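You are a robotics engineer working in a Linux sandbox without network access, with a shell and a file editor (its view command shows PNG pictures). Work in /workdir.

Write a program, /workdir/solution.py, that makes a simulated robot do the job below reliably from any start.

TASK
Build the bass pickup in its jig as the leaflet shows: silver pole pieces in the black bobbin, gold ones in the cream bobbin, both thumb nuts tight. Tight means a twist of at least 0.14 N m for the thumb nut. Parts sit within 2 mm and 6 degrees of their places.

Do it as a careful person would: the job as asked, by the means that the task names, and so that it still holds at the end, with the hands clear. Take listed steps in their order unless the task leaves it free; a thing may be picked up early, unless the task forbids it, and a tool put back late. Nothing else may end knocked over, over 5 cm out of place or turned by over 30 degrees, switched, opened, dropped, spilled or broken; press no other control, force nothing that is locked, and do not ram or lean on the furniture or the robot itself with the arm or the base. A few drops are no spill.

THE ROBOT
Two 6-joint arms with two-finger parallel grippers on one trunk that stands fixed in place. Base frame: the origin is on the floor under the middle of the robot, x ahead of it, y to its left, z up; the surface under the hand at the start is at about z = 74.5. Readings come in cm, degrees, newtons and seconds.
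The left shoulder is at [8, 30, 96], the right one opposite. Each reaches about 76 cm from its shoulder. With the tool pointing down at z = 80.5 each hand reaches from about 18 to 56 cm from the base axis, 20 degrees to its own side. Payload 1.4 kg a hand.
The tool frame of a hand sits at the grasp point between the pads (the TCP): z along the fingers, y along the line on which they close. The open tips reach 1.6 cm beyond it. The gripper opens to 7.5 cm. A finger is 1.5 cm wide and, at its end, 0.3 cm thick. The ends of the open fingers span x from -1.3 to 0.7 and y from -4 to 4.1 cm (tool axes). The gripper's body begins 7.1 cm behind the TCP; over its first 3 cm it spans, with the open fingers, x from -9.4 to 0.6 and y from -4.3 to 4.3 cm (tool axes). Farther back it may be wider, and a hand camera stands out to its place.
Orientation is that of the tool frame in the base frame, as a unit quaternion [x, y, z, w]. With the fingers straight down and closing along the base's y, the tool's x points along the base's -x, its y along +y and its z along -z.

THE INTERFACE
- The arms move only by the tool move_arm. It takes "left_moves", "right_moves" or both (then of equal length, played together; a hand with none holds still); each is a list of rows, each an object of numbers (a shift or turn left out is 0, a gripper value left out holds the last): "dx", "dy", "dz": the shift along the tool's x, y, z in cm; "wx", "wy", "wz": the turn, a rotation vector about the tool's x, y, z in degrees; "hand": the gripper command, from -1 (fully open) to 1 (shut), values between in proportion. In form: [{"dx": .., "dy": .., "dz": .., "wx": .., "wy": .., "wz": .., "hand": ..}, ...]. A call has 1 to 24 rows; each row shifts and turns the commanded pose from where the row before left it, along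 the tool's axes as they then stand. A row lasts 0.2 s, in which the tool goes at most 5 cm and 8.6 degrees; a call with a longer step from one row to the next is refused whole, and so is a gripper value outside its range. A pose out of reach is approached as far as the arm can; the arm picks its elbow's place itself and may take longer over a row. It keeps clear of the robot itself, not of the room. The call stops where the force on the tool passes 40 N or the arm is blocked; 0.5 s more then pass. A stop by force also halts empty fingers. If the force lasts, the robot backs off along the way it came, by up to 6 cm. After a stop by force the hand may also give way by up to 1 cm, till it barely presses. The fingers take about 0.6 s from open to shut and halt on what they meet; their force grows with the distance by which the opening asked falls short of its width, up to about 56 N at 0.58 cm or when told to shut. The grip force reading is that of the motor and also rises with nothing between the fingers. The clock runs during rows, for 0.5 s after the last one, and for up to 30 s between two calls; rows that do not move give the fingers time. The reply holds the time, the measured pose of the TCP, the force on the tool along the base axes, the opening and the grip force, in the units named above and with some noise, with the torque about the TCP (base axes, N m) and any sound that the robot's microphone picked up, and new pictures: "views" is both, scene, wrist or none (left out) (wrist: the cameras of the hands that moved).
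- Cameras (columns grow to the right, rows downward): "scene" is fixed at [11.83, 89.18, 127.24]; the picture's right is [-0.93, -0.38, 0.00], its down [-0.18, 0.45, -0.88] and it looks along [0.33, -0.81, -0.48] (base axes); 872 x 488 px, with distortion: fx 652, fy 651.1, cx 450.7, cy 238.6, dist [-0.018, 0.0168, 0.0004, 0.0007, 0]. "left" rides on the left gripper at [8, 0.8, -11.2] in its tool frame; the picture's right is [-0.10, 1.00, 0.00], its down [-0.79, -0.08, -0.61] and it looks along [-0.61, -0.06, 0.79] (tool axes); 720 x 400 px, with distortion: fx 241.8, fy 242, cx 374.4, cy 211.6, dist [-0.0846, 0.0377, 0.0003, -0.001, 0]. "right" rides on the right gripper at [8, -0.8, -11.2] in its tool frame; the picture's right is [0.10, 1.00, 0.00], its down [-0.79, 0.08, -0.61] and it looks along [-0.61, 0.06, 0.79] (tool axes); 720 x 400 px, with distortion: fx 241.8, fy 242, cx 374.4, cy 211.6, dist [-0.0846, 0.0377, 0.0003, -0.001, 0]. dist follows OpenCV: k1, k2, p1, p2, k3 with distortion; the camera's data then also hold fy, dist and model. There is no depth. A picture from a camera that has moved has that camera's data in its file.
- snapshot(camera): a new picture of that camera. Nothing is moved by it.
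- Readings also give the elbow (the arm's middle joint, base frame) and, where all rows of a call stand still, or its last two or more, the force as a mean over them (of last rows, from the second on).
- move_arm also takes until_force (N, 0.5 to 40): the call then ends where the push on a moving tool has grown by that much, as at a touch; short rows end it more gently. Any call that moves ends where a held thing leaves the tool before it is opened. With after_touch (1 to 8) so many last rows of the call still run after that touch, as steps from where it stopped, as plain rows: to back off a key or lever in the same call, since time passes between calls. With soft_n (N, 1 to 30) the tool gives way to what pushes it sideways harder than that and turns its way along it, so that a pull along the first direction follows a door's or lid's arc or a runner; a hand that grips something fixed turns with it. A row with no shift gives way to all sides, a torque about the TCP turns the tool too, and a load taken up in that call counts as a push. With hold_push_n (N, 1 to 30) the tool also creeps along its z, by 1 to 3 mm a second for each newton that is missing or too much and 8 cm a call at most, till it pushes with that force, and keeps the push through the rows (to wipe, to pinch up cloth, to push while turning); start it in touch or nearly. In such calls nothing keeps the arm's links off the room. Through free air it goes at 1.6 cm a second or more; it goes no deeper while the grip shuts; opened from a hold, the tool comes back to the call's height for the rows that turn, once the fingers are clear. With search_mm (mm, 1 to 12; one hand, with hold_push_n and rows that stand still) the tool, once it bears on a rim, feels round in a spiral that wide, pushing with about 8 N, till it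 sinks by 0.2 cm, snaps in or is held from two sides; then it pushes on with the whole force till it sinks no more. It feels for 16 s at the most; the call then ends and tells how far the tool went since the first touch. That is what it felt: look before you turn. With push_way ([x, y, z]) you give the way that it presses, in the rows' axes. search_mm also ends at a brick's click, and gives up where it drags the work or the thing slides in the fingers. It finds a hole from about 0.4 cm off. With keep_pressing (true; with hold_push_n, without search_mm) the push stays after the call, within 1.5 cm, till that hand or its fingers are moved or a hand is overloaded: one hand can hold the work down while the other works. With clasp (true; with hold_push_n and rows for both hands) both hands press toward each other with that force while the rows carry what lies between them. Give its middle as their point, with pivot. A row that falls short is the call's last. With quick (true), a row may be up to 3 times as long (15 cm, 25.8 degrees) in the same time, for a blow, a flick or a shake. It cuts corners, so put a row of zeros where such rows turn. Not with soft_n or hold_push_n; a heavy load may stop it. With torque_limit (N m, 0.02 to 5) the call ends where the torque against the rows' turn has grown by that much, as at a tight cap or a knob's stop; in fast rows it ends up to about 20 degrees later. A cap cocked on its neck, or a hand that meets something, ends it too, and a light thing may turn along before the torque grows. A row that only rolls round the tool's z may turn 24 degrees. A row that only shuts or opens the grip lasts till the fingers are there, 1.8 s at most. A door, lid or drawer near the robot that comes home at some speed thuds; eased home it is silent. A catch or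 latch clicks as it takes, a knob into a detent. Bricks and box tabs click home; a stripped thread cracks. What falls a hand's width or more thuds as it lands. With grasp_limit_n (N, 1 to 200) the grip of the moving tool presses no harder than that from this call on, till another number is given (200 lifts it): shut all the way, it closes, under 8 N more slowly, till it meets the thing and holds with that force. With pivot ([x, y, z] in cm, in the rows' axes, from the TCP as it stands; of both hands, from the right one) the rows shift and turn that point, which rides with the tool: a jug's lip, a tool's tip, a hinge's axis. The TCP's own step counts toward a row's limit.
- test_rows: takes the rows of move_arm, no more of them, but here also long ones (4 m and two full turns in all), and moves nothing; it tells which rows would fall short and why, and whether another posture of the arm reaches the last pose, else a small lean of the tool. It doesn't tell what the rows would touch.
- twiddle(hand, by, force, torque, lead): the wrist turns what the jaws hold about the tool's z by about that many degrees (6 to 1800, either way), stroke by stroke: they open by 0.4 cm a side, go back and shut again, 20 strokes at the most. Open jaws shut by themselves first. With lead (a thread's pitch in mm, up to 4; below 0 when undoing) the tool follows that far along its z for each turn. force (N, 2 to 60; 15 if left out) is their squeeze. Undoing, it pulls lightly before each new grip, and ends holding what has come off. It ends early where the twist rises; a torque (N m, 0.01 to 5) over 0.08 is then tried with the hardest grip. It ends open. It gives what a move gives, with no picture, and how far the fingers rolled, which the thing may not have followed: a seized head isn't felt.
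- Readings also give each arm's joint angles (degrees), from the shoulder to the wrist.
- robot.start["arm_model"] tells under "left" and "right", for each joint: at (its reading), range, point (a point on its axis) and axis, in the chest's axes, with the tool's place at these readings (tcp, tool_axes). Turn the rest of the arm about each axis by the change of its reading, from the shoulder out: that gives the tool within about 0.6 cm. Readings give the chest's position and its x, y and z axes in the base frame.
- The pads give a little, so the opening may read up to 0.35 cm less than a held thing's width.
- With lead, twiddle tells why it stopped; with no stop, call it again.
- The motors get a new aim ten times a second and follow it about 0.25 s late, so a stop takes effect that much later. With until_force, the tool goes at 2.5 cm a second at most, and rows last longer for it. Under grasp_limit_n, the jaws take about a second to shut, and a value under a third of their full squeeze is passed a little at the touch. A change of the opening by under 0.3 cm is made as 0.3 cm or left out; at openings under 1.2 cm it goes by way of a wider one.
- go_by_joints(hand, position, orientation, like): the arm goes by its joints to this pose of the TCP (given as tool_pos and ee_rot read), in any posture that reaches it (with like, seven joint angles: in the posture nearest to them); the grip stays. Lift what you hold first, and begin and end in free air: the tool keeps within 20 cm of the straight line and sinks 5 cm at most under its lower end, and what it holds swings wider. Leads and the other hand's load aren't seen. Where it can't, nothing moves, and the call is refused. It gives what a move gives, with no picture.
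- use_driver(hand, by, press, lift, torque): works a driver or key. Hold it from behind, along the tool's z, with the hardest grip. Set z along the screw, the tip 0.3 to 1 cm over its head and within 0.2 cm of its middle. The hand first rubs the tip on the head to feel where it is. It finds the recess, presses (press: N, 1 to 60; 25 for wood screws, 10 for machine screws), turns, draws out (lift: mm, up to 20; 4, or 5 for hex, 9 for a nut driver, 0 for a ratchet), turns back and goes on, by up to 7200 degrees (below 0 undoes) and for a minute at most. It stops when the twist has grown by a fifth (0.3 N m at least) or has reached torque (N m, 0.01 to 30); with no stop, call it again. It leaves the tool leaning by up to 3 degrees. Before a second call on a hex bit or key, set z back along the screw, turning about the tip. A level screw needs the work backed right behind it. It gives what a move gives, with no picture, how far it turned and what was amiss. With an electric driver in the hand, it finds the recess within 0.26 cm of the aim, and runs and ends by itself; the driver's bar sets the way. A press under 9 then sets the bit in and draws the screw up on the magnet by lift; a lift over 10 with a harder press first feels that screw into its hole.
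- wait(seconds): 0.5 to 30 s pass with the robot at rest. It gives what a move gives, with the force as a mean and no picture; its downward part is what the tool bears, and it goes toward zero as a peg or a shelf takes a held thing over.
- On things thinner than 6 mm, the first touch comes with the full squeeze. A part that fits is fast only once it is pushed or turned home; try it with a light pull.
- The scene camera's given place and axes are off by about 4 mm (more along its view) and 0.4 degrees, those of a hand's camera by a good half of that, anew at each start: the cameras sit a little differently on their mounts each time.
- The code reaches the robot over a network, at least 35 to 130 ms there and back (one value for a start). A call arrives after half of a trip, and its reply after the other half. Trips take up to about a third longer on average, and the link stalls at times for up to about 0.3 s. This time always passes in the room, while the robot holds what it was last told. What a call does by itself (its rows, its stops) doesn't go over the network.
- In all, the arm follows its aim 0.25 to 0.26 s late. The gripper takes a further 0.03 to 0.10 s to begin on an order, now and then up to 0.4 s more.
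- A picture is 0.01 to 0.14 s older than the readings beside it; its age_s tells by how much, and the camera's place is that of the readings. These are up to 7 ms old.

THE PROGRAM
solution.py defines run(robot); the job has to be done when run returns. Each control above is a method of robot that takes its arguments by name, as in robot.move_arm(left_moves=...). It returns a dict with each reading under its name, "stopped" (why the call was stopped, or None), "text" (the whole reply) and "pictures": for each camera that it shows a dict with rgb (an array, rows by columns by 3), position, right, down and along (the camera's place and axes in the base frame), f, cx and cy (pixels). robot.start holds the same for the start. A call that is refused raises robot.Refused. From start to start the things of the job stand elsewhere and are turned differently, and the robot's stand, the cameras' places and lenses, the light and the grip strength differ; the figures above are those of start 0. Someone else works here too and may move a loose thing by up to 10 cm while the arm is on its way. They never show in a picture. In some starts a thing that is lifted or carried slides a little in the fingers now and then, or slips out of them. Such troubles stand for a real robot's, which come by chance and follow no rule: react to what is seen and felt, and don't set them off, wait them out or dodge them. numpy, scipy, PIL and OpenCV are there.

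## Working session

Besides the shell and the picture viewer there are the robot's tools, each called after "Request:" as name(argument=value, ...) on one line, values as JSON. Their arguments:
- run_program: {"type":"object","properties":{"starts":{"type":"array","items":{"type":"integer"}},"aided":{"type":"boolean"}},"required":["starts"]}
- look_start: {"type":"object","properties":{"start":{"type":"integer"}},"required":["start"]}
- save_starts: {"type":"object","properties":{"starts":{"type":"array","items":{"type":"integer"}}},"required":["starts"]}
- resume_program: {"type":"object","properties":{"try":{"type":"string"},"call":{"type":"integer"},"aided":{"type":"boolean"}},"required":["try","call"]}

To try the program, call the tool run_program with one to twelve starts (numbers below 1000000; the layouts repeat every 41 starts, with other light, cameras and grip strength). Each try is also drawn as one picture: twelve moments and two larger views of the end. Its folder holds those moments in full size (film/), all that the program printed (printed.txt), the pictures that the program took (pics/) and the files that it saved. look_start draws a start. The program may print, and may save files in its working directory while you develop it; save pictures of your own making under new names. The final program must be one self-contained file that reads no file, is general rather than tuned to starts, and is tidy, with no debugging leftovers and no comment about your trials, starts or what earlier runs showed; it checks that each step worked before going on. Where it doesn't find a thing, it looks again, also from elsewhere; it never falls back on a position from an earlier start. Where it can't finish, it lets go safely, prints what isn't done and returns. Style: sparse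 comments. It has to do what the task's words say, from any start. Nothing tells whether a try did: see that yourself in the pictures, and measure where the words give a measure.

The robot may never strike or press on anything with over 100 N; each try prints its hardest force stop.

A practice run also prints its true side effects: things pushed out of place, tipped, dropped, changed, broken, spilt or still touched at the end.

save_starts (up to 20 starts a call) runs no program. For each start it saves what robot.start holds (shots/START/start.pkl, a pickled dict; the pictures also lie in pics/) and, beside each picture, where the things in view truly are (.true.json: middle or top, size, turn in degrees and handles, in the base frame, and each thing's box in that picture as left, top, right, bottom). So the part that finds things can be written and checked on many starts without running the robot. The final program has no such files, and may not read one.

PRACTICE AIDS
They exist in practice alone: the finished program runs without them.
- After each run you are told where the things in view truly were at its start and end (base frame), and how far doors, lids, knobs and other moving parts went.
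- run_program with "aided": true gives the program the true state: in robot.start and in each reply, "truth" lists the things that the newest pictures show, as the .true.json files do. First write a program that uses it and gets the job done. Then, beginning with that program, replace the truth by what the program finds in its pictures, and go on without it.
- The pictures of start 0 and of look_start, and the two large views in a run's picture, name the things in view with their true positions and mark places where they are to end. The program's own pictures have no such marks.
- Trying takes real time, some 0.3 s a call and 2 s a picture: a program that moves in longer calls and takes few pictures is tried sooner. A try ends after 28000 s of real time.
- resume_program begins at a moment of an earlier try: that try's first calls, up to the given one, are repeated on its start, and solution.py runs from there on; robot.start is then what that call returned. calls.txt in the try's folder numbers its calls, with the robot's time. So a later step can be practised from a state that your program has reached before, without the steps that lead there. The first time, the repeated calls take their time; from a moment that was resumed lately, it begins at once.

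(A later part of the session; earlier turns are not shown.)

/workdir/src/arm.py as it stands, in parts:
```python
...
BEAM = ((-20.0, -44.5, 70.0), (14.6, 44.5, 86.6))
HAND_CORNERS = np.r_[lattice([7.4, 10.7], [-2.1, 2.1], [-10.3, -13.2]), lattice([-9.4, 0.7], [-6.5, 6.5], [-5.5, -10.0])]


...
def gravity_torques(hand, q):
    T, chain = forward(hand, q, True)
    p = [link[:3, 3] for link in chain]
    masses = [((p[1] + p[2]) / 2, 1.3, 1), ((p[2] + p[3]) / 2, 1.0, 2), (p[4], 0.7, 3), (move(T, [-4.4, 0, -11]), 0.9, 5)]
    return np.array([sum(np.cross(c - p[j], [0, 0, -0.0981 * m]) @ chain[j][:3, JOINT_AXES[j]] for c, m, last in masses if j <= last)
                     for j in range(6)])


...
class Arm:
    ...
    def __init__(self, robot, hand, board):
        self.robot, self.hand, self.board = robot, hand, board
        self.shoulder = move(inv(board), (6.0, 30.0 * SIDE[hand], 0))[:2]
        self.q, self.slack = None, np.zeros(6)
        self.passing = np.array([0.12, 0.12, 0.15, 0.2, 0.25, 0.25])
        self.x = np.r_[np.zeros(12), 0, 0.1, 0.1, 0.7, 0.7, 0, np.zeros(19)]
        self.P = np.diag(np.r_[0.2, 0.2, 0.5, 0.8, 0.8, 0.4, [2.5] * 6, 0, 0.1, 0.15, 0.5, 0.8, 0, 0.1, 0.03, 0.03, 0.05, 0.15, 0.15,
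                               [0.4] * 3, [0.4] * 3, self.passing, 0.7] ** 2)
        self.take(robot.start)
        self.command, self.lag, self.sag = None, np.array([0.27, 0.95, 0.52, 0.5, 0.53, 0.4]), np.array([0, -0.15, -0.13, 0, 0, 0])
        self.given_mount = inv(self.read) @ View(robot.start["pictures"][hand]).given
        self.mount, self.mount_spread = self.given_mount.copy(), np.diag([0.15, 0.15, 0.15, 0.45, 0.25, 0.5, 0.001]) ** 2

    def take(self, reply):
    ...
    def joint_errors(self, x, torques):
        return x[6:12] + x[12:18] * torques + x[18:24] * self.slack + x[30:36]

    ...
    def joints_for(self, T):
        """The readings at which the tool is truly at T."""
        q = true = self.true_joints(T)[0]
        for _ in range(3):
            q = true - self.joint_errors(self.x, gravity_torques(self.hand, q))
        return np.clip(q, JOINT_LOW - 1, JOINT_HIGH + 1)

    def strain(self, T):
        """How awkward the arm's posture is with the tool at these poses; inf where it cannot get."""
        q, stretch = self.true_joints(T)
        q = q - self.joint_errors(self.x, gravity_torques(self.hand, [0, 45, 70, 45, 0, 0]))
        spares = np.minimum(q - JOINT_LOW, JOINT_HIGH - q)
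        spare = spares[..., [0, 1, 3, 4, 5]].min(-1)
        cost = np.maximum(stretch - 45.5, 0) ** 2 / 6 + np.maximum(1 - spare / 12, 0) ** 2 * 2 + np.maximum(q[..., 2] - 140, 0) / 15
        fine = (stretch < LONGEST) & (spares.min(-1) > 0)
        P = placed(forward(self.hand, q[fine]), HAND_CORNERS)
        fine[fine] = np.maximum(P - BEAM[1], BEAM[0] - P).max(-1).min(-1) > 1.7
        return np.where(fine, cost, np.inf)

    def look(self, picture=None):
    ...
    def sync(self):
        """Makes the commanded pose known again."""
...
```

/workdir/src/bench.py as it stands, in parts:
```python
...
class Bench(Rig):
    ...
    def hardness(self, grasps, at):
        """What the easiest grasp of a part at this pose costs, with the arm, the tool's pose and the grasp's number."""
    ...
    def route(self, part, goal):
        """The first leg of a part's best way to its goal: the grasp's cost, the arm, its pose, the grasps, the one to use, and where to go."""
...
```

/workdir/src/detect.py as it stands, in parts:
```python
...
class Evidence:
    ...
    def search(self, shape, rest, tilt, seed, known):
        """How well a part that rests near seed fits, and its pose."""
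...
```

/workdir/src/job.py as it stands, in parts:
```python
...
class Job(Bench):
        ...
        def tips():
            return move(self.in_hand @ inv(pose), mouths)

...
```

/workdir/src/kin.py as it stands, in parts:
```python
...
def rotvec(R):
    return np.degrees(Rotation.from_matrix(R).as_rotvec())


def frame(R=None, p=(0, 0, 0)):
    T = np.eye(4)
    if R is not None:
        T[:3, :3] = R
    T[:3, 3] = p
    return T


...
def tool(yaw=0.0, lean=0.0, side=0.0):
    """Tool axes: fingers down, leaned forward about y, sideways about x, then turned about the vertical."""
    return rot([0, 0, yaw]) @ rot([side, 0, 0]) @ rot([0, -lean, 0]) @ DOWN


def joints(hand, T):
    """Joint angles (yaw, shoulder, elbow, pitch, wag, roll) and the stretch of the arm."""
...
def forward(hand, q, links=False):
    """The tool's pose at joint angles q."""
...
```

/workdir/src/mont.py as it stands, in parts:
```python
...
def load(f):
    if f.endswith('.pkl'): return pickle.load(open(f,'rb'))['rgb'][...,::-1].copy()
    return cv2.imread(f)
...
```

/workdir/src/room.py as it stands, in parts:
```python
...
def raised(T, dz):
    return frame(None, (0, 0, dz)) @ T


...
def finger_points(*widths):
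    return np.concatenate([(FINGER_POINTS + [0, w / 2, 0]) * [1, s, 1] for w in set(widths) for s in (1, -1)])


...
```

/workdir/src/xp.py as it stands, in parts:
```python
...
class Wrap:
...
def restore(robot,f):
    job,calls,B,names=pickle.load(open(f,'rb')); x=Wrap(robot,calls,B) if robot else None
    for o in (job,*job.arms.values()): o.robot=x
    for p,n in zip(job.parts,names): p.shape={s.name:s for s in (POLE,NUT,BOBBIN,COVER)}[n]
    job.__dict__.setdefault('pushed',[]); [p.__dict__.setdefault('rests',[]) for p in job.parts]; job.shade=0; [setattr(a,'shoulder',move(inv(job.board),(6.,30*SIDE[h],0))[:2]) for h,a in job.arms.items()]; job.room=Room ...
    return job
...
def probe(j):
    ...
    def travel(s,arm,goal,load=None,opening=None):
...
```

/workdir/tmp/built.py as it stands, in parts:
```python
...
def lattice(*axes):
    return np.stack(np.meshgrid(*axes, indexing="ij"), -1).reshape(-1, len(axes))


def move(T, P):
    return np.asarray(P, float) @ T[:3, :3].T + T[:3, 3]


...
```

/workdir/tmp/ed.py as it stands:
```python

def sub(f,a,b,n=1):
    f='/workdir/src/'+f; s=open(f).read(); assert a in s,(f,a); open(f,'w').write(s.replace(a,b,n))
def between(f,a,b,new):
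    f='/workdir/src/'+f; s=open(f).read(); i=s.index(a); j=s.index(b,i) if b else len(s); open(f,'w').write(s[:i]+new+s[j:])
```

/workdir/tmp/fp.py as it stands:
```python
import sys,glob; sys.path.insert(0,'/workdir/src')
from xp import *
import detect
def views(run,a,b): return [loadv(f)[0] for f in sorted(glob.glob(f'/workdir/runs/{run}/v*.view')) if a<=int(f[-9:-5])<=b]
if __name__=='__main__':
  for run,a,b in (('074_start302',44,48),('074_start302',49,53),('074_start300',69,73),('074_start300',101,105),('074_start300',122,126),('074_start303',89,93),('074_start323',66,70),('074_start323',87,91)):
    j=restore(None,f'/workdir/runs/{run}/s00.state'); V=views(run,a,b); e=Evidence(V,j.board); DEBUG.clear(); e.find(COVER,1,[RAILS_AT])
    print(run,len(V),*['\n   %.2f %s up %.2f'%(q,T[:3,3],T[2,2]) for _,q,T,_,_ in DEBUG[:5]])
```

```bash
cd /workdir; tail -22 runs/082_start1026/log.txt | cut -c1-220; grep "<<<" runs/082_start1026/log.txt; cat >> src/xp.py <<'E'

def verbose(j):
    old=Arm.follow
    def follow(s,path,free=True,**o):
        texts=[]; take=s.take
        def t(r): texts.append([l for l in r['text'].split('\n') if ':' not in l[:24]]); take(r); texts.append(s.q)
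        s.take=t
        try: r=old(s,path,free,**o)
        finally: del s.take
        if r: print('   FOLLOW',r,'\n',np.array(path[-8:]),'\n',texts,'\n',s.joint_errors(s.x,gravity_torques(s.hand,s.q)))
        return r
    Arm.follow=follow; return j
E
./go 'import job; job.ATTEMPTS=1; play(verbose(restore(robot,"/workdir/runs/082_start1026/s05.state")),1)'
```

```text
  in jig [ 0.02 -0.05  0.   -0.08 -0.04 -0.  ] [0.56 0.21 0.2 ] TRUE[0.07 0.06 0.01] t0 y-17 #243
<<< gold pole 3 True call 243 t 341 cpu 82 09:26
>>> gold pole 4
found pole [-23.85 -20.15   0.18] [-0. -0.  1.] -0.89 TRUE[0.09 0.07 0.02] t0 y62 #305
route pole [-23.85 -20.15   0.18] right cost 0.8 direct 0.8 start 0.7 to [1.2  2.79 3.9 ] [0. 0. 1.] G [ 0. 40.  0.] [0.67 0.   1.7 ]
  short [  0.2   12.66   2.6  -15.27  -0.03   0.11] [ 15.98  19.52 128.84  69.6  -13.32  16.8 ]
Trying again: the arm fell short
stud [ 0.02 -6.15  2.94] 0.6531701389581159 [(array([-0. , -0. ,  2.8]), -135.0)]
stud [0.   6.06 2.95] 0.6064504102276694 [(array([-0. , -0. ,  2.8]), -135.0)]
bobbin [ 1.16 -0.07  2.95] [-0.01  0.01  0.07 -0.04 -0.03 -0.  ] TRUE[ 0.04 -0.   -0.05] t0 y0 #316
bobbin [-1.13 -0.06  2.95] [-0.01 -0.   -0.05  0.05 -0.02 -0.  ] TRUE[-0.    0.06 -0.05] t0 y0 #316
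route pole [-23.85 -20.15   0.18] right cost 1.0 direct 1.0 start 0.9 to [1.16 2.78 3.9 ] [0. 0. 1.] G [ 0. 40.  0.] [0.67 0.   1.7 ]
  short [  0.27  13.76   2.85 -16.34   0.06  -0.28] [ 15.63  18.31 128.63  70.71 -13.35  17.19]
Trying again: the arm fell short
stud [ 0.01 -6.15  2.94] 0.654452312411769 [(array([-0. , -0. ,  2.8]), -135.0)]
stud [0.01 6.07 2.95] 0.5668191588679109 [(array([-0. , -0. ,  2.8]), -135.0)]
bobbin [ 1.16 -0.07  2.95] [-0.01  0.01  0.11 -0.04 -0.03 -0.  ] TRUE[ 0.04 -0.   -0.05] t0 y0 #326
bobbin [-1.13 -0.06  2.95] [-0.01 -0.    0.02  0.05 -0.02 -0.  ] TRUE[ 0.    0.06 -0.05] t0 y0 #326
route pole [-23.85 -20.15   0.18] right cost 1.1 direct 1.1 start 0.9 to [1.15 2.78 3.9 ] [0. 0. 1.] G [ 0. 40.  0.] [0.67 0.   1.7 ]
  short [  0.52  13.3    3.57 -16.59   0.2   -0.41] [ 15.41  18.7  127.91  71.01 -13.48  17.39]
Trying again: the arm fell short
<<< gold pole 4 False call 328 t 483 cpu 99 09:28
<<< cream bobbin True call 77 t 137 cpu 63 09:22
<<< black bobbin True call 132 t 220 cpu 77 09:24
<<< gold pole 1 True call 172 t 265 cpu 79 09:25
<<< gold pole 2 True call 209 t 303 cpu 81 09:25
<<< gold pole 3 True call 243 t 341 cpu 82 09:26
<<< gold pole 4 False call 328 t 483 cpu 99 09:28
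```

Request:
resume_program(try="082_start1026", call=243, aided=true)

```text
start 1026: the program ran to its end; ended at 446 s after 65 calls; force stops 0; side effects: none; picture: runs/083_start1026/film.png
truly, at the start (base frame, cm): wound bobbin middle [59.9, -2.1, 75.6], turned 50.0 degrees; pole piece middle [59.0, -28.6, 76.5], turned -74.0 degrees; pole piece middle [32.2, -31.1, 75.0], turned -140.0 degrees; pole piece middle [69.9, -6.4, 75.6], turned 68.0 degrees; pole piece middle [59.5, -11.2, 76.5], turned -99.0 degrees; wound bobbin middle [57.5, -40.0, 76.0], turned 93.0 degrees; pole piece middle [36.5, -33.4, 76.5], turned -150.0 degrees; pole piece middle [18.1, -32.4, 75.6], turned 107.0 degrees; pole piece middle [24.9, -31.0, 75.6], turned 69.0 degrees; pole piece middle [47.4, -25.6, 76.5], turned -22.0 degrees; bass pickup cover middle [46.5, -55.6, 76.4], turned 27.0 degrees; thumb nut middle [37.3, -46.5, 76.9], turned -135.0 degrees; thumb nut middle [40.9, -24.7, 76.5], turned 84.0 degrees; pickup baseplate middle [49.1, -35.0, 78.2], turned -135.0 degrees; pickup kit board middle [49.1, -35.0, 76.1], turned -135.0 degrees
truly, at the end (base frame, cm): wound bobbin middle [48.3, -34.2, 78.3], turned 45.0 degrees; pole piece middle [59.0, -28.6, 76.5], turned -74.0 degrees; pole piece middle [32.2, -31.1, 75.0], turned -140.0 degrees; pole piece middle [69.9, -6.4, 75.6], turned 68.0 degrees; pole piece middle [59.5, -11.2, 76.5], turned -99.0 degrees; wound bobbin middle [49.9, -35.9, 78.3], turned 45.0 degrees; pole piece middle [50.6, -35.2, 78.8], turned -152.0 degrees; pole piece middle [18.1, -32.4, 75.6], turned 107.0 degrees; pole piece middle [49.2, -36.5, 78.8], turned 162.0 degrees; pole piece middle [47.9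, -37.9, 78.8], turned -35.0 degrees; bass pickup cover middle [46.5, -55.7, 76.4], turned 27.0 degrees; thumb nut middle [37.3, -46.5, 76.9], turned -135.0 degrees; thumb nut middle [41.1, -24.7, 76.5], turned -6.0 degrees; pickup baseplate middle [49.1, -35.0, 78.2], turned -135.0 degrees; pickup kit board middle [49.1, -35.0, 76.1], turned -135.0 degrees
truly, parts that move: piano eighth octave c key slides from 0 (shut) to 10 (open) mm: -0 at the start, -0 to -0 on the way, -0 at the end; piano seventh octave a key slides from 0 (shut) to 10 (open) mm: -0 at the start, -0 to -0 on the way, -0 at the end; piano seventh octave b key slides from 0 (shut) to 10 (open) mm: -0 at the start, -0 to -0 on the way, -0 at the end
fitted 5 failures 1 calls 308
```

```bash
cd /workdir; cat runs/083_start1026/log.txt | cut -c1-900; grep -l "fell short" runs/07*/*.txt runs/080*/*.txt runs/081*/*.txt; grep -h "  short" runs/07*/log.txt runs/080*/log.txt | cut -c1-150 | head -40
```

```text
>>> gold pole 4
found pole [-23.84 -20.15   0.18] [-0. -0.  1.] -0.95 TRUE[0.08 0.06 0.02] t0 y62 #305
route pole [-23.84 -20.15   0.18] right cost 0.8 direct 0.8 start 0.7 to [1.2  2.79 3.9 ] [0. 0. 1.] G [ 0. 40.  0.] [0.67 0.   1.7 ]
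  short [  0.21  12.57   2.62 -15.24  -0.14   0.07] [ 15.49  19.71 128.58  69.75 -13.01  16.61]
   FOLLOW the arm fell short 
 [[  2.52  20.89 115.57  74.04 -10.86   4.46]
 [  9.08  18.47 121.13  74.7  -12.03  10.6 ]
 [ 15.63  16.05 126.68  75.36 -13.2   16.73]
 [ 15.64  18.81 128.18  71.08 -13.19  16.72]
 [ 15.66  21.84 129.39  66.82 -13.18  16.71]
 [ 15.67  25.11 130.3   62.62 -13.17  16.7 ]
 [ 15.69  28.6  130.9   58.51 -13.16  16.69]
 [ 15.71  32.29 131.19  54.51 -13.15  16.67]] 
 [["right joints allow a turn about the tool's z of: [120.0, -120.0]"], array([ -4.32,  23.31, 109.99,  73.38,  -9.61,  -1.7 ]), ["right hand out of reach, approached as far as the arm can: row 8 (row 8: the arm would meet the robot's body; short by 1.2 cm and 0.0 degrees)", "right joints allow a turn about the tool's z of: [10.0, -10.0]"], array([ 15.49,  19.71, 128.58,  69.75, -13.01,  16.61]), [], array([ 15.5 ,  19.68, 128.55,  69.79, -12.92,  16.6 ])] 
 [ 0.41  0.63  0.02  0.26 -1.63  1.76]
Trying again: the arm fell short
<<< gold pole 4 False call 308 t 446 cpu 17 09:36
runs/071_start240/log.txt
runs/073_start1020/printed.txt
runs/074_start300/log.txt
runs/081_start1026/printed.txt
runs/081_start1035/printed.txt
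  short [ 0.04 -1.01  1.03 -1.29 -0.07 -0.22] [-38.38  55.87  61.93  27.14  12.22 -76.29]
  short [ 0.1   0.39  0.67 -0.56 -0.06 -0.14] [-2.29 38.38 74.01 53.02 -0.2   0.5 ]
  short [ 0.44 -0.04 -1.26  0.4  -0.1  -0.23] [-18.62  61.95  65.21   2.12 -24.41 -54.59]
  short [-0.05 -0.67 -0.07 -0.56  0.07  0.24] [-33.15  61.7   53.91  26.81  20.39  24.4 ]
  short [ 0.16 -0.7   0.22 -0.73 -0.11  0.18] [ 27.49  60.45  55.33  31.21 -14.5  -25.1 ]
  short [-0.27  0.05  0.96 -0.72  0.01 -0.04] [ 24.51  52.99  66.5   25.91 -14.9   74.2 ]
  short [ 0.18  0.59  0.02 -0.43  0.19  0.17] [-18.99  73.09  45.72  15.82  18.9   69.2 ]
  short [-0.25 -0.54  1.02  0.68  0.18 -0.05] [-17.89  67.86  53.38  12.09  18.7   68.8 ]
  short [-0.   -0.45 -0.07 -0.3   0.02  0.  ] [-17.93  66.45  52.81  15.43  18.8   68.8 ]
  short [ 0.16  0.17 -1.34  0.86  0.02 -0.05] [ 55.29  49.3   77.33  29.02 -21.91 -47.5 ]
  short [ 0.1  -0.05 -1.08  0.48 -0.08 -0.06] [ 55.2   47.64  76.88  31.87 -21.8  -47.41]
  short [-0.09  0.13 -1.09  0.32  0.12  0.01] [24.12 61.39 59.83  1.53 29.82 16.19]
  short [-0.18 -0.06  2.5  -2.41 -0.23 -0.13] [ 29.53  79.83  17.5   42.08 -16.59 -26.9 ]
  short [ 0.01 -0.42 -0.31 -0.16 -0.14 -0.18] [ 30.34  75.1   25.92  35.72 -17.42 -26.99]
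  short [-0.05  0.17 -0.92 -0.36 -0.12  0.28] [ 30.    72.58  32.88  29.78 -18.4  -27.6 ]
  short [-0.19 -0.36  0.07 -0.67  0.18 -0.24] [ 23.58  60.21  59.6   12.29  -6.9  -30.3 ]
  short [-0.   -0.81 -0.24 -0.68  0.02  0.02] [ 23.6   59.56  58.31  16.42  -6.9  -30.4 ]
  short [ 0.22  0.71  0.52 -0.55 -0.18 -0.26] [ 33.43  49.21  63.82  63.62   0.91 -56.4 ]
  short [-0.3  -1.58  1.82 -0.66  0.26 -0.18] [ 30.56  79.58  18.18  40.58 -17.51 -27.4 ]
  short [-0.    0.76  1.08 -0.88  0.09 -0.09] [ 29.8   78.3   18.92  39.13 -18.2  -27.4 ]
  short [-0.5  -0.07  0.25 -0.23 -0.89  0.06] [38.88 44.99 63.92 53.72 -0.61 -2.3 ]
  short [ 0.05 -0.63  0.07 -0.58 -0.11  0.01] [-18.08  66.36  53.21  15.33  18.81  69.19]
  short [ 0.07  0.24  0.73 -0.35 -0.06  0.04] [19.85 58.03 59.72  9.71 28.31 19.  ]
  short [-0.04 -0.47 -0.53 -0.04 -0.07 -0.26] [ 31.54  70.78  40.8   22.6  -22.79 -29.  ]
  short [-0.06 -0.12 -0.94  0.19  0.06 -0.11] [-32.33  72.92  33.    36.19  23.19  23.3 ]
  short [-0.3  -0.73 -0.94  0.32 -0.    0.31] [25.76 66.49 45.   22.4   3.19 -0.2 ]
  short [ 0.04  0.19  1.23 -0.8   0.08  0.04] [17.01 57.07 65.21  9.31 24.61 19.7 ]
  short [ 0.04  0.1   1.27 -1.01 -0.31 -0.36] [17.   57.18 65.18  9.49 25.   20.1 ]
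  short [-0.16 -0.07  0.76  0.26  0.1   0.03] [17.21 57.58 65.77  7.98 24.6  19.7 ]
  short [-0.27  0.1   0.92 -0.78  0.11  0.15] [17.3  57.62 65.5   8.89 24.6  19.6 ]
  short [-0.1  -0.16  0.95 -0.02  0.03 -0.08] [-28.2   61.13  59.21  14.8   27.2   27.1 ]
  short [-0.03 -0.33 -0.47 -0.17  0.26  0.11] [ 26.69  59.73  61.    24.49 -18.7   75.2 ]
  short [ 0.32  0.79 -0.83  1.   -0.08 -0.07] [ 24.31  73.21  40.61  17.4  -17.3  -17.4 ]
  short [ 0.15 -0.28 -0.63  0.06  0.02 -0.14] [ 44.54  50.5   72.59  57.99 -30.08 -91.2 ]
  short [-0.64 -0.72  0.95 -0.11 -0.26  0.17] [50.79 40.82 73.29 66.88  1.39 -1.6 ]
  short [ 0.05  0.76 -0.38  0.91 -1.66 -2.63] [ 37.39  52.46  61.5   34.82 -13.91 -22.3 ]
  short [ 0.16 -0.38  1.42 -0.27  0.07 -0.3 ] [-30.77  54.84  56.93  53.51 -11.89 -37.1 ]
  short [-0.    0.04 -0.95 -0.09  0.05  0.13] [-19.02  49.8   67.92  49.72   8.49  45.7 ]
  short [-0.05 -0.02  1.08 -0.35 -0.17  0.03] [-23.16  48.82  64.76  51.84 -11.59 -38.01]
  short [ 0.05  0.02 -0.41 -0.85  0.15 -0.11] [-33.42  30.59 105.77  23.68 -27.41 -48.  ]
```

```bash
cd /workdir/tmp; cat > q.py <<'E'
from fp import *
for q in ([15.63,16.05,126.68,75.36,-13.2,16.73],[15.49,19.71,128.58,69.75,-13.01,16.61],[15.66,21.84,129.39,66.82,-13.18,16.71],[15.71,32.29,131.19,54.51,-13.15,16.67]):
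    T=forward('right',q); print(T[:3,3],T[:3,2]); print(move(T,HAND_CORNERS[:8]).min(0),move(T,HAND_CORNERS[:8]).max(0),move(T,[8,-.8,-11.2]))
E
python q.py; grep -n "route pole \[-23\|route pole \[-24" ../runs/*_start{1,42,83,124,165,206,247,288,329}/log.txt 2>/dev/null | cut -c1-220 | tail; ls *beam* be.py bm.py; cat be.py bm.py | head -70; grep -l "robot's body" ../runs/*/*.txt
```

```text
[ 18.16 -31.82  89.77] [-0.52 -0.38 -0.77]
[ 15.68 -34.51 102.4 ] [ 21.72 -28.52 106.77] [ 19.54 -31.88 103.49]
[ 18.12 -31.8   87.4 ] [-0.52 -0.38 -0.77]
[ 15.63 -34.52 100.03] [ 21.66 -28.53 104.4 ] [ 19.48 -31.89 101.12]
[ 18.13 -31.82  86.16] [-0.52 -0.38 -0.77]
[ 15.64 -34.51  98.8 ] [ 21.68 -28.52 103.16] [ 19.5  -31.88  99.88]
[ 18.09 -31.81  80.76] [-0.52 -0.38 -0.77]
[ 15.59 -34.51  93.4 ] [ 21.62 -28.51  97.76] [ 19.45 -31.87  94.48]
../runs/058_start1/log.txt:162:route pole [-23.84 -20.14   0.2 ] right cost 0.8 direct 0.8 start 0.7 to [1.22 2.79 3.9 ] [0. 0. 1.] G [ 0. 40.  0.] [0.67 0.   1.7 ]
../runs/058_start1/log.txt:169:route pole [-23.84 -20.14   0.2 ] right cost 1.4 direct 1.4 start 0.7 to [1.17 2.77 3.9 ] [0. 0. 1.] G [ 0. 35.  0.] [0.6  0.   1.76]
be.py
bm.py
import sys; sys.path.insert(0,'/workdir/src')
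from xp import *
v=loadv(sys.argv[1])[0]
P,q,n=board_edges(v,2); e=((v.project(P)-q)*n).sum(1)
im=cv2.resize(v.rgb[...,::-1],None,fx=2,fy=2,interpolation=cv2.INTER_CUBIC); im=(255*(im/255.)**.7).astype(np.uint8)
eye=v.T[:3,3]
E=np.concatenate([FLAT_EDGES, box_outline(eye, *RACKS[0]), box_outline(eye, *RACKS[1]), box_outline(eye, *JIG, 0.28, 0.25),box_outline(eye, *JIG_RIM, 0.0, 0.25),RACK_HOLES])
for a in v.project(E[:,0]):
    if abs(a).max()<2000: cv2.circle(im,tuple(np.int32((a*2+.5)*8)),8,(255,0,255),-1,cv2.LINE_AA,3)
for a,b in zip(q,e): cv2.circle(im,tuple(np.int32((a*2+.5)*8)),8,(0,255,255) if abs(b)<.6 else (0,0,255),-1,cv2.LINE_AA,3)
cv2.imwrite('/workdir/tmp/m.png',im); print(np.sqrt(np.diag(v.spread)),v.T[:3,3],v.f)
import sys,glob; sys.path.insert(0,'/workdir/src')
from xp import *
data=[]
for f in sorted(glob.glob('runs/033_start0/v*.view'))[::3]+sorted(glob.glob('runs/030_start0/v*.view'))[:8]:
    v=loadv(f)[0]; B=true_board(v.truth)
    for t in v.truth:
        if t['name']=='wound bobbin' and t['tilt']<1.5:
            T=frame(rot([0,0,t['yaw']-90]),move(inv(B),t['centre']))
            if np.linalg.norm(T[:3,3]-v.T[:3,3])<20 and np.linalg.norm(T[:2,3])>5: data.append((v,T))
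print(len(data))
def mk(hx,hy,r,top,fl,inset,rw,hr,cre=False):
    return Shape('bobbin',[Prism(hx,hy,r,top-fl,top),Prism(hx,hy,r,-top,fl-top),Prism(hx-inset,hy-inset,rw,fl-top,top-fl)],[((0,y,top*s),hr,s) for y in HOLE_ROW for s in (1,-1)],creases=cre)
def ev(S):
    r=[fit_part(S,T,spread_in(np.eye(3),(1,5,2),(.15,.15,.05)),[v],.2) for v,T in data]
    d=np.array([twist(x[0],T) for x,(v,T) in zip(r,data)])
    return np.mean([x[2] for x in r]),d.mean(0),d.std(0)
print(ev(BOBBIN))
p=[1.1,4.4,.63,.65,.13,.12,.55,.49]; best=ev(mk(*p)); print(best)
for step in (.03,.015):
  for k in range(len(p)):
    for s in (1,-1):
        while True:
            q=list(p); q[k]+=s*step*(3 if k in(2,6) else 1); e=ev(mk(*q))
            if e[0]>best[0]+.001: p,best=q,e
            else: break
  print(np.round(p,3).tolist(),best)
print(ev(mk(*p,cre=True)))
../runs/054_start8/log.txt
../runs/055_start8/log.txt
../runs/074_start300/log.txt
../runs/083_start1026/log.txtls: cannot access '*beam*': No such file or directory
```

```bash
cd /workdir; cat >> src/xp.py <<'E'

def body_probe(j):
    arm=j.arms['right']; rng=np.random.default_rng(0); out=[]
    j.travel(arm,inv(j.board)@frame(tool(0,0),(34,-30,90)),opening=2.5); arm.sync()
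    while len(out)<500:
        T=frame(tool(rng.uniform(-180,180),rng.uniform(0,55))@rot([0,0,rng.uniform(-180,180)]),(rng.uniform(15,24),rng.uniform(-45,-12),rng.uniform(76,92)))
        A=frame(None,(10,0,0))@T; q,d=joints('right',np.array([T,A]))
        if (q<JOINT_LOW+3).any() or (q>JOINT_HIGH-3).any() or d.max()>50: continue
        rows=[]; last=arm.command
        for X in [A]+[frame(None,(x,0,0))@T for x in np.arange(9.5,-.1,-.5)]:
            s=inv(last)@X; rows.append(dict(zip(("dx","dy","dz","wx","wy","wz"),np.r_[s[:3,3],rotvec(s[:3,:3])].round(3).tolist()))); last=X
        try: r=j.robot.robot.test_rows(right_moves=rows)['text']
        except j.robot.Refused as e: r='REF '+str(e)
        out.append((T,r))
    pickle.dump(out,open('probe.pk','wb')); sys.stdout=j.robot.out
E
./go 'body_probe(restore(robot,"/workdir/runs/082_start1026/s05.state"))'
```

```text
(no output)
```

Request:
resume_program(try="082_start1026", call=243, aided=true)

```text
start 1026: the program ran to its end; ended at 369 s after 502 calls; force stops 0; side effects: none; picture: runs/084_start1026/film.png
truly, at the start (base frame, cm): wound bobbin middle [59.9, -2.1, 75.6], turned 50.0 degrees; pole piece middle [59.0, -28.6, 76.5], turned -74.0 degrees; pole piece middle [32.2, -31.1, 75.0], turned -140.0 degrees; pole piece middle [69.9, -6.4, 75.6], turned 68.0 degrees; pole piece middle [59.5, -11.2, 76.5], turned -99.0 degrees; wound bobbin middle [57.5, -40.0, 76.0], turned 93.0 degrees; pole piece middle [36.5, -33.4, 76.5], turned -150.0 degrees; pole piece middle [18.1, -32.4, 75.6], turned 107.0 degrees; pole piece middle [24.9, -31.0, 75.6], turned 69.0 degrees; pole piece middle [47.4, -25.6, 76.5], turned -22.0 degrees; bass pickup cover middle [46.5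, -55.6, 76.4], turned 27.0 degrees; thumb nut middle [37.3, -46.5, 76.9], turned -135.0 degrees; thumb nut middle [40.9, -24.7, 76.5], turned 84.0 degrees; pickup baseplate middle [49.1, -35.0, 78.2], turned -135.0 degrees; pickup kit board middle [49.1, -35.0, 76.1], turned -135.0 degrees
truly, at the end (base frame, cm): wound bobbin middle [48.3, -34.2, 78.3], turned 45.0 degrees; pole piece middle [59.0, -28.6, 76.5], turned -74.0 degrees; pole piece middle [32.2, -31.1, 75.0], turned -140.0 degrees; pole piece middle [69.9, -6.4, 75.6], turned 68.0 degrees; pole piece middle [59.5, -11.2, 76.5], turned -99.0 degrees; wound bobbin middle [49.9, -35.9, 78.3], turned 45.0 degrees; pole piece middle [50.6, -35.2, 78.8], turned -152.0 degrees; pole piece middle [18.1, -32.4, 75.6], turned 107.0 degrees; pole piece middle [49.2, -36.5, 78.8], turned 162.0 degrees; pole piece middle [47.9, -37.9, 78.8], turned -35.0 degrees; bass pickup cover middle [46.5, -55.7, 76.4], turned 27.0 degrees; thumb nut middle [37.3, -46.5, 76.9], turned -135.0 degrees; thumb nut middle [41.1, -24.7, 76.5], turned -6.0 degrees; pickup baseplate middle [49.1, -35.0, 78.2], turned -135.0 degrees; pickup kit board middle [49.1, -35.0, 76.1], turned -135.0 degrees; pickup leaflet middle [69.3, -55.1, 87.8], turned -135.0 degrees
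```

```bash
cd /workdir; python -c "
import pickle
o=pickle.load(open('runs/084_start1026/probe.pk','rb'))
for T,r in o[:8]: print(T[:3,3].round(1),r[:500],'\n')"
```

```text
[ 16.6 -16.5  84.7] right hand would fall short: row 19, 20, 21 (row 19: the arm would meet the robot's body; short by 0.7 cm and 0.0 degrees; no clear posture reaches the last pose from here) 

[ 16.1 -22.9  86.4] right hand would fall short: row 17, 18, 19, 20, 21 (row 17: the arm would meet the robot's body; short by 0.4 cm and 0.0 degrees; no clear posture reaches the last pose from here) 

[ 23.  -37.5  86. ] every row is in reach 

[ 17.2 -16.1  76.9] right hand would fall short: row 18, 19, 20, 21 (row 18: the arm would meet the robot's body; short by 0.3 cm and 0.0 degrees; no clear posture reaches the last pose from here; it does with the tool turned by [4.0, 11.0, -9.0] degrees about the base axes) 

[ 22.2 -37.4  76.8] every row is in reach 

[ 20.2 -35.1  86.8] right hand would fall short: row 21 (row 21: the arm would meet the robot's body; short by 0.6 cm and 0.0 degrees; no clear posture reaches the last pose from here; it does with the tool turned by [-14.0, -6.0, -2.0] degrees about the base axes) 

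[ 18.8 -24.5  91.9] every row is in reach 

[ 19.5 -27.5  88.6] every row is in reach 
```

```bash
cd /workdir/tmp; cat > q.py <<'E'
from fp import *
import re
o=pickle.load(open('../runs/084_start1026/probe.pk','rb'))
def sd(P,box): 
    d=np.maximum(P-box[1],box[0]-P); return (np.linalg.norm(np.maximum(d,0),axis=-1)+np.minimum(d.max(-1),0)).min()
rows=[]
for T,r in o:
    m=re.search(r"\(row (\d+): ([^;]*);",r)
    if m and ('body' not in m[2] or int(m[1])<2): print(m[0]); continue
    x=10-0.5*(int(m[1])-1)+.25 if m else 0
    X=frame(None,(x,0,0))@T
    cam=move(X,HAND_CORNERS[:8]); body=move(X,HAND_CORNERS[8:])
    rows.append([bool(m),sd(move(X,finger_points(2.5)),BEAM),sd(move(X,finger_points(7.5)),BEAM),sd(cam,BEAM),sd(body,BEAM),sd(cam,POSTS[1]),sd(body,POSTS[1]),*X[:3,3],joints('right',X)[0][2]])
R=np.array(rows); hit=R[:,0]>0; print(hit.sum(),len(R)); np.set_printoptions(precision=1,linewidth=200)
H=R[hit]; print(H[np.argsort(-H[:,1:5].min(1))][:25]); print(np.percentile(H[:,1:5].min(1),[0,5,25,50,75,95]),np.percentile(H[:,[1,3,4]].min(1),[0,5,25,50,75,95]))
for k in (1,2,3,4): 
    on=(H[:,[2,3,4]].argmin(1)==max(k-2,0)); print(k,on.sum(),on.any() and np.percentile(H[on,k],[0,5,25,50,75,95,100]),'free min',np.sort(R[~hit,k])[:5])
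E
python q.py
```

```text
(row 1: the arm would meet the robot's body;
(row 1: the arm would meet the robot's body;
(row 1: the arm would meet the robot's body;
(row 1: the arm would meet the robot's body;
(row 1: the arm would meet the robot's body;
191 495
[[  1.    9.7   8.5   8.4   8.5  -2.6   3.9  24.7 -26.3  91.8 150. ]
 [  1.    8.8   8.4   8.4   8.4  -2.4   8.1  24.1 -30.9  89.1 140.2]
 [  1.    8.7   8.1   9.9  11.8  -2.9   5.6  23.5 -36.9  91.1 140.1]
 [  1.    8.8   8.7   7.8   8.8  -2.    7.8  23.5 -39.1  90.1 142.4]
 [  1.    7.9   7.3  10.5   8.   -2.2   7.   23.4 -28.3  88.6 139.6]
 [  1.   11.   10.3   5.8  10.3  -2.3   5.5  26.9 -25.8  90.7 151.5]
 [  1.    6.3   5.2   5.9   5.9  -1.7   5.1  22.9 -33.8  84.9 145.9]
 [  1.    7.8   6.3   5.7   5.2  -2.3   4.6  26.5 -25.2  90.3 162.9]
 [  1.    5.1   5.1  14.    9.9  -3.4   4.2  18.8 -34.9  91.9 135.6]
 [  1.    6.    4.9   8.    6.4  -2.2   6.5  22.1 -37.   85.8 142.4]
 [  1.    5.2   4.8  18.6   5.3   9.3  -4.   22.5 -31.5  90.7 154. ]
 [  1.    5.5   4.7  10.9   7.2  -2.3   5.6  21.3 -30.8  87.1 139.7]
 [  1.    4.9   4.6   7.2   5.2  -1.9   6.8  20.5 -21.4  84.4 142.7]
 [  1.    4.9   4.3  11.7  10.1  -4.7   2.8  20.  -27.5  90.4 140.8]
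 [  1.    5.1   4.    9.4   8.9  -4.7   1.5  20.4 -26.4  89.7 145.6]
 [  1.    4.6   3.9   8.8   4.1  -3.2   5.8  20.1 -27.8  88.1 138.2]
 [  1.    5.3   3.8   6.5   3.6  -1.7   4.6  23.5 -29.7  84.3 144.6]
 [  1.    3.9   3.4   4.9   4.1  -2.3   5.7  19.7 -19.2  84.7 143.5]
 [  1.    7.8   7.   14.9   3.4  17.4   9.6  33.1 -12.9  78.4 146. ]
 [  1.    4.2   3.1  11.5   6.9  -2.5   6.9  20.1 -37.4  87.7 137.8]
 [  1.    7.9   7.    2.9   8.6  -3.    3.7  23.5 -18.5  89.8 156.2]
 [  1.    3.9   2.9  10.    8.5  -2.9   4.5  19.9 -23.4  87.9 140.1]
 [  1.    4.3   4.2   2.7   4.   -4.8   5.1  20.4 -38.5  82.1 158.1]
 [  1.    4.    2.3   7.8   5.7  -3.3   4.1  20.3 -21.3  86.8 146.3]
 [  1.    3.1   2.4   2.2   2.4  -4.    4.   18.8 -29.2  78.1 151.2]]
[-1.9 -1.2 -0.9 -0.2  0.7  4.9] [-1.9 -1.2 -0.2  0.8  1.6  5.2]
1 104 [-0.2  0.5  1.1  1.4  1.9  5.5  8.8] free min [0.1 0.3 0.6 0.6 1. ]
2 104 [-1.6 -1.  -0.6 -0.   0.9  4.9  8.4] free min [-0.8 -0.8 -0.7 -0.7 -0.7]
3 30 [-1.9 -1.1  0.2  0.7  1.1  6.9  8.4] free min [-2.2 -0.9 -0.8 -0.6 -0.2]
4 57 [-1.5 -1.4 -1.1 -0.9 -0.1  2.1  5.2] free min [-0.9 -0.9 -0.8 -0.7 -0.4]
```

```bash
cd /workdir/tmp; cat >> q.py <<'E'
print()
D=[]
for T,r in o:
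    m=re.search(r"\(row (\d+): ([^;]*);",r)
    if m and int(m[1])<2: continue
    X=frame(None,(10-0.5*(int(m[1])-1)+.25 if m else 0,0,0))@T
    P=move(X,HAND_CORNERS); tips=move(X,lattice((-.6,.65),(-1.55,1.55),[1.6])); F=move(X,finger_points(2.5)); F=F[F[:,2]<86.6]
    D.append([bool(m),sd(P,BEAM),np.hypot(P[:,0]-6,P[:,1]+30).min(),tips[:,0].min(),F[:,0].min() if len(F) else 99,tips[:,2].min(),X[1,3],*X[0,:3]])
D=np.array(D); ok=(D[:,1]>1.7)
print('pass old',ok.sum(),'hits',D[ok,0].sum())
A=D[ok&(D[:,4]<18)&(D[:,2]>7)]; print(A[np.argsort(A[:,4])][:75])
A=D[ok&(D[:,4]>17.3)]; print(A[np.argsort(A[:,2])][:36,[0,2]].T); print(A[(A[:,0]>0)&(A[:,2]>7)])
E
python q.py | sed -n '/^$/,$p'
```

```text
pass old 317 hits 83.0
[[  1.    2.9  13.9  16.8  13.8  79.2 -42.1  -0.8   0.6   0.3]
 [  1.    4.2  14.4  17.5  14.9  82.5 -42.1   0.6   0.8  -0.1]
 [  0.    5.2  11.6  15.2  15.2  85.9 -17.7   0.5  -0.8  -0.1]
 [  0.    6.   13.4  16.2  15.3  88.7 -42.4  -0.2   0.9   0.3]
 [  1.    4.1  12.9  15.3  15.3  81.7 -44.8  -0.5  -0.8  -0.3]
 [  1.    6.   14.   15.6  15.6  78.  -22.6  -0.6   0.1  -0.8]
 [  0.    2.6   8.9  20.   15.7  82.6 -41.2  -0.8   0.3   0.5]
 [  1.    3.   13.2  15.7  15.7  77.6 -40.2  -1.    0.   -0.2]
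 [  1.    3.3   7.2  18.2  15.7  83.  -29.3   0.7   0.7  -0.2]
 [  1.    2.9  12.4  15.8  15.8  77.8 -19.9  -0.7  -0.4  -0.6]
 [  1.    4.3  10.9  16.4  15.8  83.7 -18.6   0.7  -0.7  -0.3]
 [  1.    3.9  14.4  16.6  15.8  80.3 -39.3   0.3   0.9  -0.4]
 [  1.    2.1  18.6  19.3  15.9  76.2 -14.8   0.8  -0.4  -0.5]
 [  1.    2.9  17.3  15.9  15.9  79.7 -42.7  -0.1   0.9  -0.3]
 [  1.    2.1   9.8  15.9  15.9  79.6 -37.9  -0.3  -0.9  -0.3]
 [  1.    1.9   7.7  15.9  15.9  82.7 -31.1  -0.4  -0.9  -0.2]
 [  1.    5.2  14.6  15.9  15.9  83.5 -44.2  -0.8  -0.2  -0.6]
 [  1.    3.8   7.3  16.2  16.   83.  -16.5  -0.7  -0.7  -0. ]
 [  1.    2.3   8.7  17.1  16.   80.8 -22.3  -0.8   0.6   0.1]
 [  1.    5.8   9.2  16.   16.   83.9 -23.1  -0.2   1.   -0.2]
 [  0.    2.9   7.6  16.4  16.   82.3 -26.2  -0.2  -1.   -0.1]
 [  1.    3.2   7.3  16.   16.   83.  -25.7  -0.1   1.   -0.2]
 [  1.    1.7  13.7  17.3  16.   80.5 -16.3  -0.6   0.8   0.1]
 [  1.    4.3   8.5  16.5  16.   84.5 -13.1  -0.5  -0.9   0.2]
 [  1.    4.1  11.5  16.   16.   80.3 -37.1  -0.6  -0.7  -0.4]
 [  0.    4.   13.5  16.1  16.1  74.7 -31.6  -0.4   0.6  -0.7]
 [  0.    5.8  11.1  16.2  16.1  85.9 -44.3   0.2   1.    0.1]
 [  0.    4.3   7.8  16.5  16.1  84.8 -20.2  -0.5   0.9   0.1]
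 [  1.    6.9   9.6  16.1  16.1  83.2 -24.9  -0.7  -0.4  -0.5]
 [  1.    3.6   8.9  16.6  16.2  83.  -36.9  -0.8  -0.6   0.1]
 [  1.    1.8   8.6  19.7  16.2  79.7 -25.6   0.7  -0.7  -0.1]
 [  1.    6.   15.2  16.2  16.2  81.8 -16.6  -0.8   0.4  -0.4]
 [  1.    5.5   8.1  16.5  16.2  85.  -24.3   0.6  -0.8  -0.1]
 [  1.    3.2   9.   16.2  16.2  79.9 -33.6  -0.7  -0.7  -0.3]
 [  1.    6.1  13.   16.2  16.2  81.5 -22.4  -0.9   0.2  -0.4]
 [  1.    2.2  13.5  16.2  16.2  80.4 -35.3   0.    0.9  -0.4]
 [  1.    6.9  15.4  16.2  16.2  83.  -43.6  -0.7  -0.4  -0.6]
 [  1.    6.9  12.4  16.3  16.3  84.1 -40.5  -0.5  -0.8  -0.2]
 [  0.    2.8   9.9  16.3  16.3  76.9 -14.1  -0.9  -0.2  -0.5]
 [  1.    2.6   7.3  16.3  16.3  81.8 -33.2  -0.8  -0.4  -0.4]
 [  0.    5.9   8.6  16.3  16.3  79.5 -34.9  -0.8   0.1  -0.6]
 [  1.    6.2  12.8  16.3  16.3  84.9 -44.   -0.9  -0.4  -0.2]
 [  0.    3.3   9.3  17.4  16.3  82.5 -19.9  -0.9   0.3   0.3]
 [  1.    5.8   9.8  16.3  16.3  85.  -20.2  -1.    0.2  -0. ]
 [  1.    4.    9.6  16.3  16.3  81.3 -40.9  -0.4   0.9  -0.3]
 [  1.    2.3  11.2  18.   16.4  81.7 -18.9   0.5  -0.9  -0.1]
 [  0.    2.    9.9  17.3  16.4  81.1 -42.2  -0.5   0.9  -0. ]
 [  0.    5.8  13.   16.6  16.4  84.4 -14.   -0.5   0.9  -0. ]
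 [  0.    3.1  12.2  16.4  16.4  74.1 -22.   -0.    0.7  -0.7]
 [  0.    3.2   7.1  17.2  16.4  85.  -24.   -0.4   0.8   0.3]
 [  0.    1.8   7.2  16.5  16.5  75.2 -30.3  -0.8  -0.5  -0.4]
 [  0.    4.3   8.4  16.5  16.5  82.  -17.8  -0.5  -0.8  -0.3]
 [  1.    2.2  12.6  18.7  16.5  81.4 -16.8   0.6  -0.8  -0. ]
 [  0.    5.6  12.3  17.1  16.5  85.4 -16.4   0.8  -0.6  -0. ]
 [  0.    6.8   9.4  16.7  16.7  84.3 -28.6  -0.7  -0.6  -0.4]
 [  0.    3.6   7.   17.3  16.7  83.3 -35.1  -0.4  -0.9   0.1]
 [  0.    4.5  12.5  17.   17.   80.8 -40.4  -0.5   0.6  -0.6]
 [  0.    2.5  13.4  17.1  17.1  76.  -17.5  -0.2   0.8  -0.6]
 [  0.    4.    8.2  17.1  17.1  75.6 -31.3  -0.8  -0.3  -0.5]
 [  0.    2.4   9.1  17.1  17.1  84.1 -23.   -0.    1.   -0.2]
 [  0.    7.8   7.9  17.   17.1  86.2 -14.8  -0.9  -0.4   0. ]
 [  0.    7.7   8.8  16.6  17.2  86.2 -19.8  -0.9  -0.1  -0.5]
 [  0.    3.8   7.4  17.2  17.2  81.6 -26.9  -1.   -0.1  -0.2]
 [  0.    3.1  12.3  17.2  17.2  81.5 -15.4  -0.5  -0.8  -0.3]
 [  0.    4.6  16.4  17.3  17.3  76.  -41.8  -0.    0.7  -0.7]
 [  0.    7.7   8.8  17.4  17.4  85.4 -19.9  -0.9  -0.   -0.3]
 [  0.    5.9  10.5  17.6  17.4  85.6 -20.2   0.6  -0.8  -0. ]
 [  0.    3.4  11.1  18.2  17.5  82.3 -19.6  -0.9   0.4   0.2]
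 [  0.    2.6  13.6  17.5  17.5  75.1 -15.   -0.4  -0.8  -0.5]
 [  0.    3.   11.1  17.5  17.5  80.4 -37.8  -0.2  -0.9  -0.4]
 [  0.    5.9   9.4  17.5  17.5  84.  -29.   -0.6   0.7  -0.2]
 [  0.    4.8   9.   17.9  17.7  84.2 -35.8  -0.8  -0.5   0. ]
 [  0.    3.7  10.7  18.2  17.8  82.3 -39.4  -0.7  -0.7   0. ]
 [  0.    4.3   7.8  18.3  18.   83.5 -32.3   0.2  -1.   -0.1]
 [  0.    5.7   7.8  18.1  18.   85.2 -16.7  -0.9  -0.5   0. ]]
[[1.  1.  1.  1.  1.  1.  1.  0.  1.  1.  0.  1.  1.  1.  1.  1.  1.  0.  1.  0.  1.  1.  1.  0.  1.  1.  1.  0.  1.  0.  0.  0.  1.  0.  1.  1. ]
 [2.1 2.6 2.8 2.9 3.1 3.1 3.5 3.6 3.8 3.8 3.9 3.9 4.1 4.1 4.2 4.3 4.3 4.5 4.6 4.6 4.7 4.7 4.7 4.8 4.9 4.9 4.9 4.9 5.1 5.2 5.3 5.3 5.4 5.4 5.4 5.4]]
[[  1.    3.4  19.4  33.3  22.4  76.7 -12.9   0.7  -0.3   0.7]]
```

```bash
cd /workdir/tmp; cat > e1.py <<'E'
from ed import *
sub('arm.py','''HAND_CORNERS = np.r_[lattice([7.4, 10.7], [-2.1, 2.1], [-10.3, -13.2]), lattice([-9.4, 0.7], [-6.5, 6.5], [-5.5, -10.0])]
''','''HAND_CORNERS = np.r_[lattice([7.4, 10.7], [-2.1, 2.1], [-10.3, -13.2]), lattice([-9.4, 0.7], [-6.5, 6.5], [-5.5, -10.0]),
                     lattice([-0.4, 0.45], [-1.3, 1.3], [1.4])]
''')
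sub('arm.py','''        fine[fine] = np.maximum(P - BEAM[1], BEAM[0] - P).max(-1).min(-1) > 1.7
        return np.where(fine, cost, np.inf)
''','''        to_body = np.minimum(np.maximum(P - BEAM[1], BEAM[0] - P).max(-1), np.hypot(P[..., 0] - 6, np.abs(P[..., 1]) - 30) - 4).min(-1)
        cost[fine] += np.where(to_body > 1.7, 1.5 * np.maximum(3.0 - to_body, 0), np.inf)
        cost += sum(3 * np.exp(-((q - barred) ** 2).sum(-1) / 300) for barred in self.barred)
        return np.where(fine, cost, np.inf)
''')
sub('arm.py','''        self.q, self.slack = None, np.zeros(6)
''','''        self.q, self.slack, self.barred = None, np.zeros(6), []
''')
E
python e1.py; grep -n -B6 -A4 "fell short" ../src/arm.py; grep -n "\.strain(" ../src/*.py | cut -c1-200
```

```text
198-            lead, last = np.clip(lead + (q - last) / SMALLEST_STEP * 2 * (np.abs(np.array(path) - start).max(0) > SMALLEST_STEP), -1, 1), q
199-            commands.append(forward(self.hand, q + lead * self.drag(q) + self.sag))
200-        stopped = self.play(commands, **options)
201-        if free and not stopped and np.linalg.norm(twist(forward(self.hand, last), self.read)[3:]) > 0.6:
202-            note("  short", last - self.q, self.q)
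203-            self.sync()
204:            return "the arm fell short" if np.abs(last - self.q).max() > 4 else None
205-        if free and not stopped and last[2] > 50:
206-            short = np.clip(last - self.q, -0.5, 0.5) * (np.abs(lead) > 0.99) * (np.abs(self.q - start) > 1.0)
207-            self.lag, self.sag = np.clip(self.lag + 0.1 * short * lead, 0.1, 2.0), self.sag + 0.08 * short
208-        return stopped
../src/bench.py:151:                    T, cost = T[on], np.maximum.accumulate(arm.strain(T[on][:, ::2]), 1) + efforts[on, None]
../src/bench.py:207:                    total = cost + arm.strain(T[:, [0, -1]]).max(1)
../src/bench.py:413:            goal = poses[np.argmin(arm.strain(poses) + arm.strain(raised(poses, 3.0)) + self.room.crowding(raised(poses, 0.3), arm.width, 0.7))]
../src/plan.py:120:    cost[on] = arm.strain(T[on]) + 3 * T[on][:, 2, 1] ** 2 + 2 * np.maximum(T[on][:, 2, 2] + 0.85, 0) + steep * np.maximum(0.7 - sight, 0) ** 2
../src/rig.py:74:        cost = 0.3 * arm.strain(T) + np.abs(yaw + 0.4 * roll - turn) / 30 + 6 * (1 + sight[:, 2]) + 2.5 * (far - 1) + 3 * np.abs(row + 0.42) + 0.5 * (roll != 0)
```

```bash
cd /workdir/tmp; cat > e1.py <<'E'
from ed import *
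sub('arm.py','''            return "the arm fell short" if np.abs(last - self.q).max() > 4 else None
''','''            short = np.abs(last - self.q).max()
            if 4 < short < 25:
                self.barred.append(last)
            return "the arm fell short" if short > 4 else None
''')
sub('xp.py',"job.shade=0;","job.shade=0; [a.__dict__.setdefault('barred',[]) for a in job.arms.values()];")
E
python e1.py; cat > q.py <<'E'
from fp import *
import bench
bench.note=lambda *a:print(*a); bench.truth=lambda *a:0
j=restore(None,'../runs/082_start1026/s05.state'); p=[p for p in j.parts if p.pose is None][0]
for dx in (0,-.4,-.8,-1.2):
    p.pose=frame(None,np.array([-23.84,-20.15,.18])+dx*j.board[0,:3])
    c,arm,T,g,k,t=j.route(p,frame(None,(1.2,2.79,3.9)))
    if c>9: c,arm,T,k=j.hardness(ROUGH_GRASPS['pole'],p.pose)
    q=arm.joints_for(T); print(dx,c,q,[move(forward('right',arm.joints_for(raised(T,h))),finger_points(w))[:,0].min().round(2) for w in (1.75,2.75) for h in (0,9)])
E
python q.py
```

```text
route pole [-23.84 -20.15   0.18] right cost 1.2 direct 1.2 start 1.0 to [1.2  2.79 3.9 ] [0. 0. 1.] G [ 0. 25.  0.] [0.44 0.   1.85]
0 0.9571004053769726 [ -9.48  28.29 136.05  41.06  -0.22   1.85] [np.float64(17.0), np.float64(17.04), np.float64(16.93), np.float64(16.98)]
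route pole [-24.12 -20.43   0.18] right cost 1.5 direct 1.5 start 1.1 to [1.2  2.79 3.9 ] [0. 0. 1.] G [ 0. 25.  0.] [0.89 0.   1.55]
-0.4 1.0907158153923835 [ -9.56  29.01 135.98  40.41  -0.25   1.92] [np.float64(17.03), np.float64(17.08), np.float64(16.97), np.float64(17.02)]
route pole [-24.4  -20.72   0.18] right cost 2.4 direct 2.4 start 1.7 to [1.2  2.79 3.9 ] [0. 0. 1.] G [ 0. 30.  0.] [0.98 0.   1.51]
-0.8 1.6930919032974083 [ -4.12  33.32 133.28  43.61  -2.77   5.74] [np.float64(16.63), np.float64(16.67), np.float64(16.61), np.float64(16.65)]
route pole [-24.69 -21.     0.18] right cost 3.0 direct 3.0 start 2.3 to [1.2  2.79 3.9 ] [0. 0. 1.] G [ 0. 30.  0.] [0.98 0.   1.51]
-1.2 2.2929122565867894 [ -4.19  32.87 134.3   43.05  -2.81   5.8 ] [np.float64(16.23), np.float64(16.27), np.float64(16.21), np.float64(16.25)]
```

```bash
cd /workdir; ./go 'import job; job.ATTEMPTS=4; play(verbose(restore(robot,"/workdir/runs/082_start1026/s05.state")),2)'
```

```text
(no output)
```

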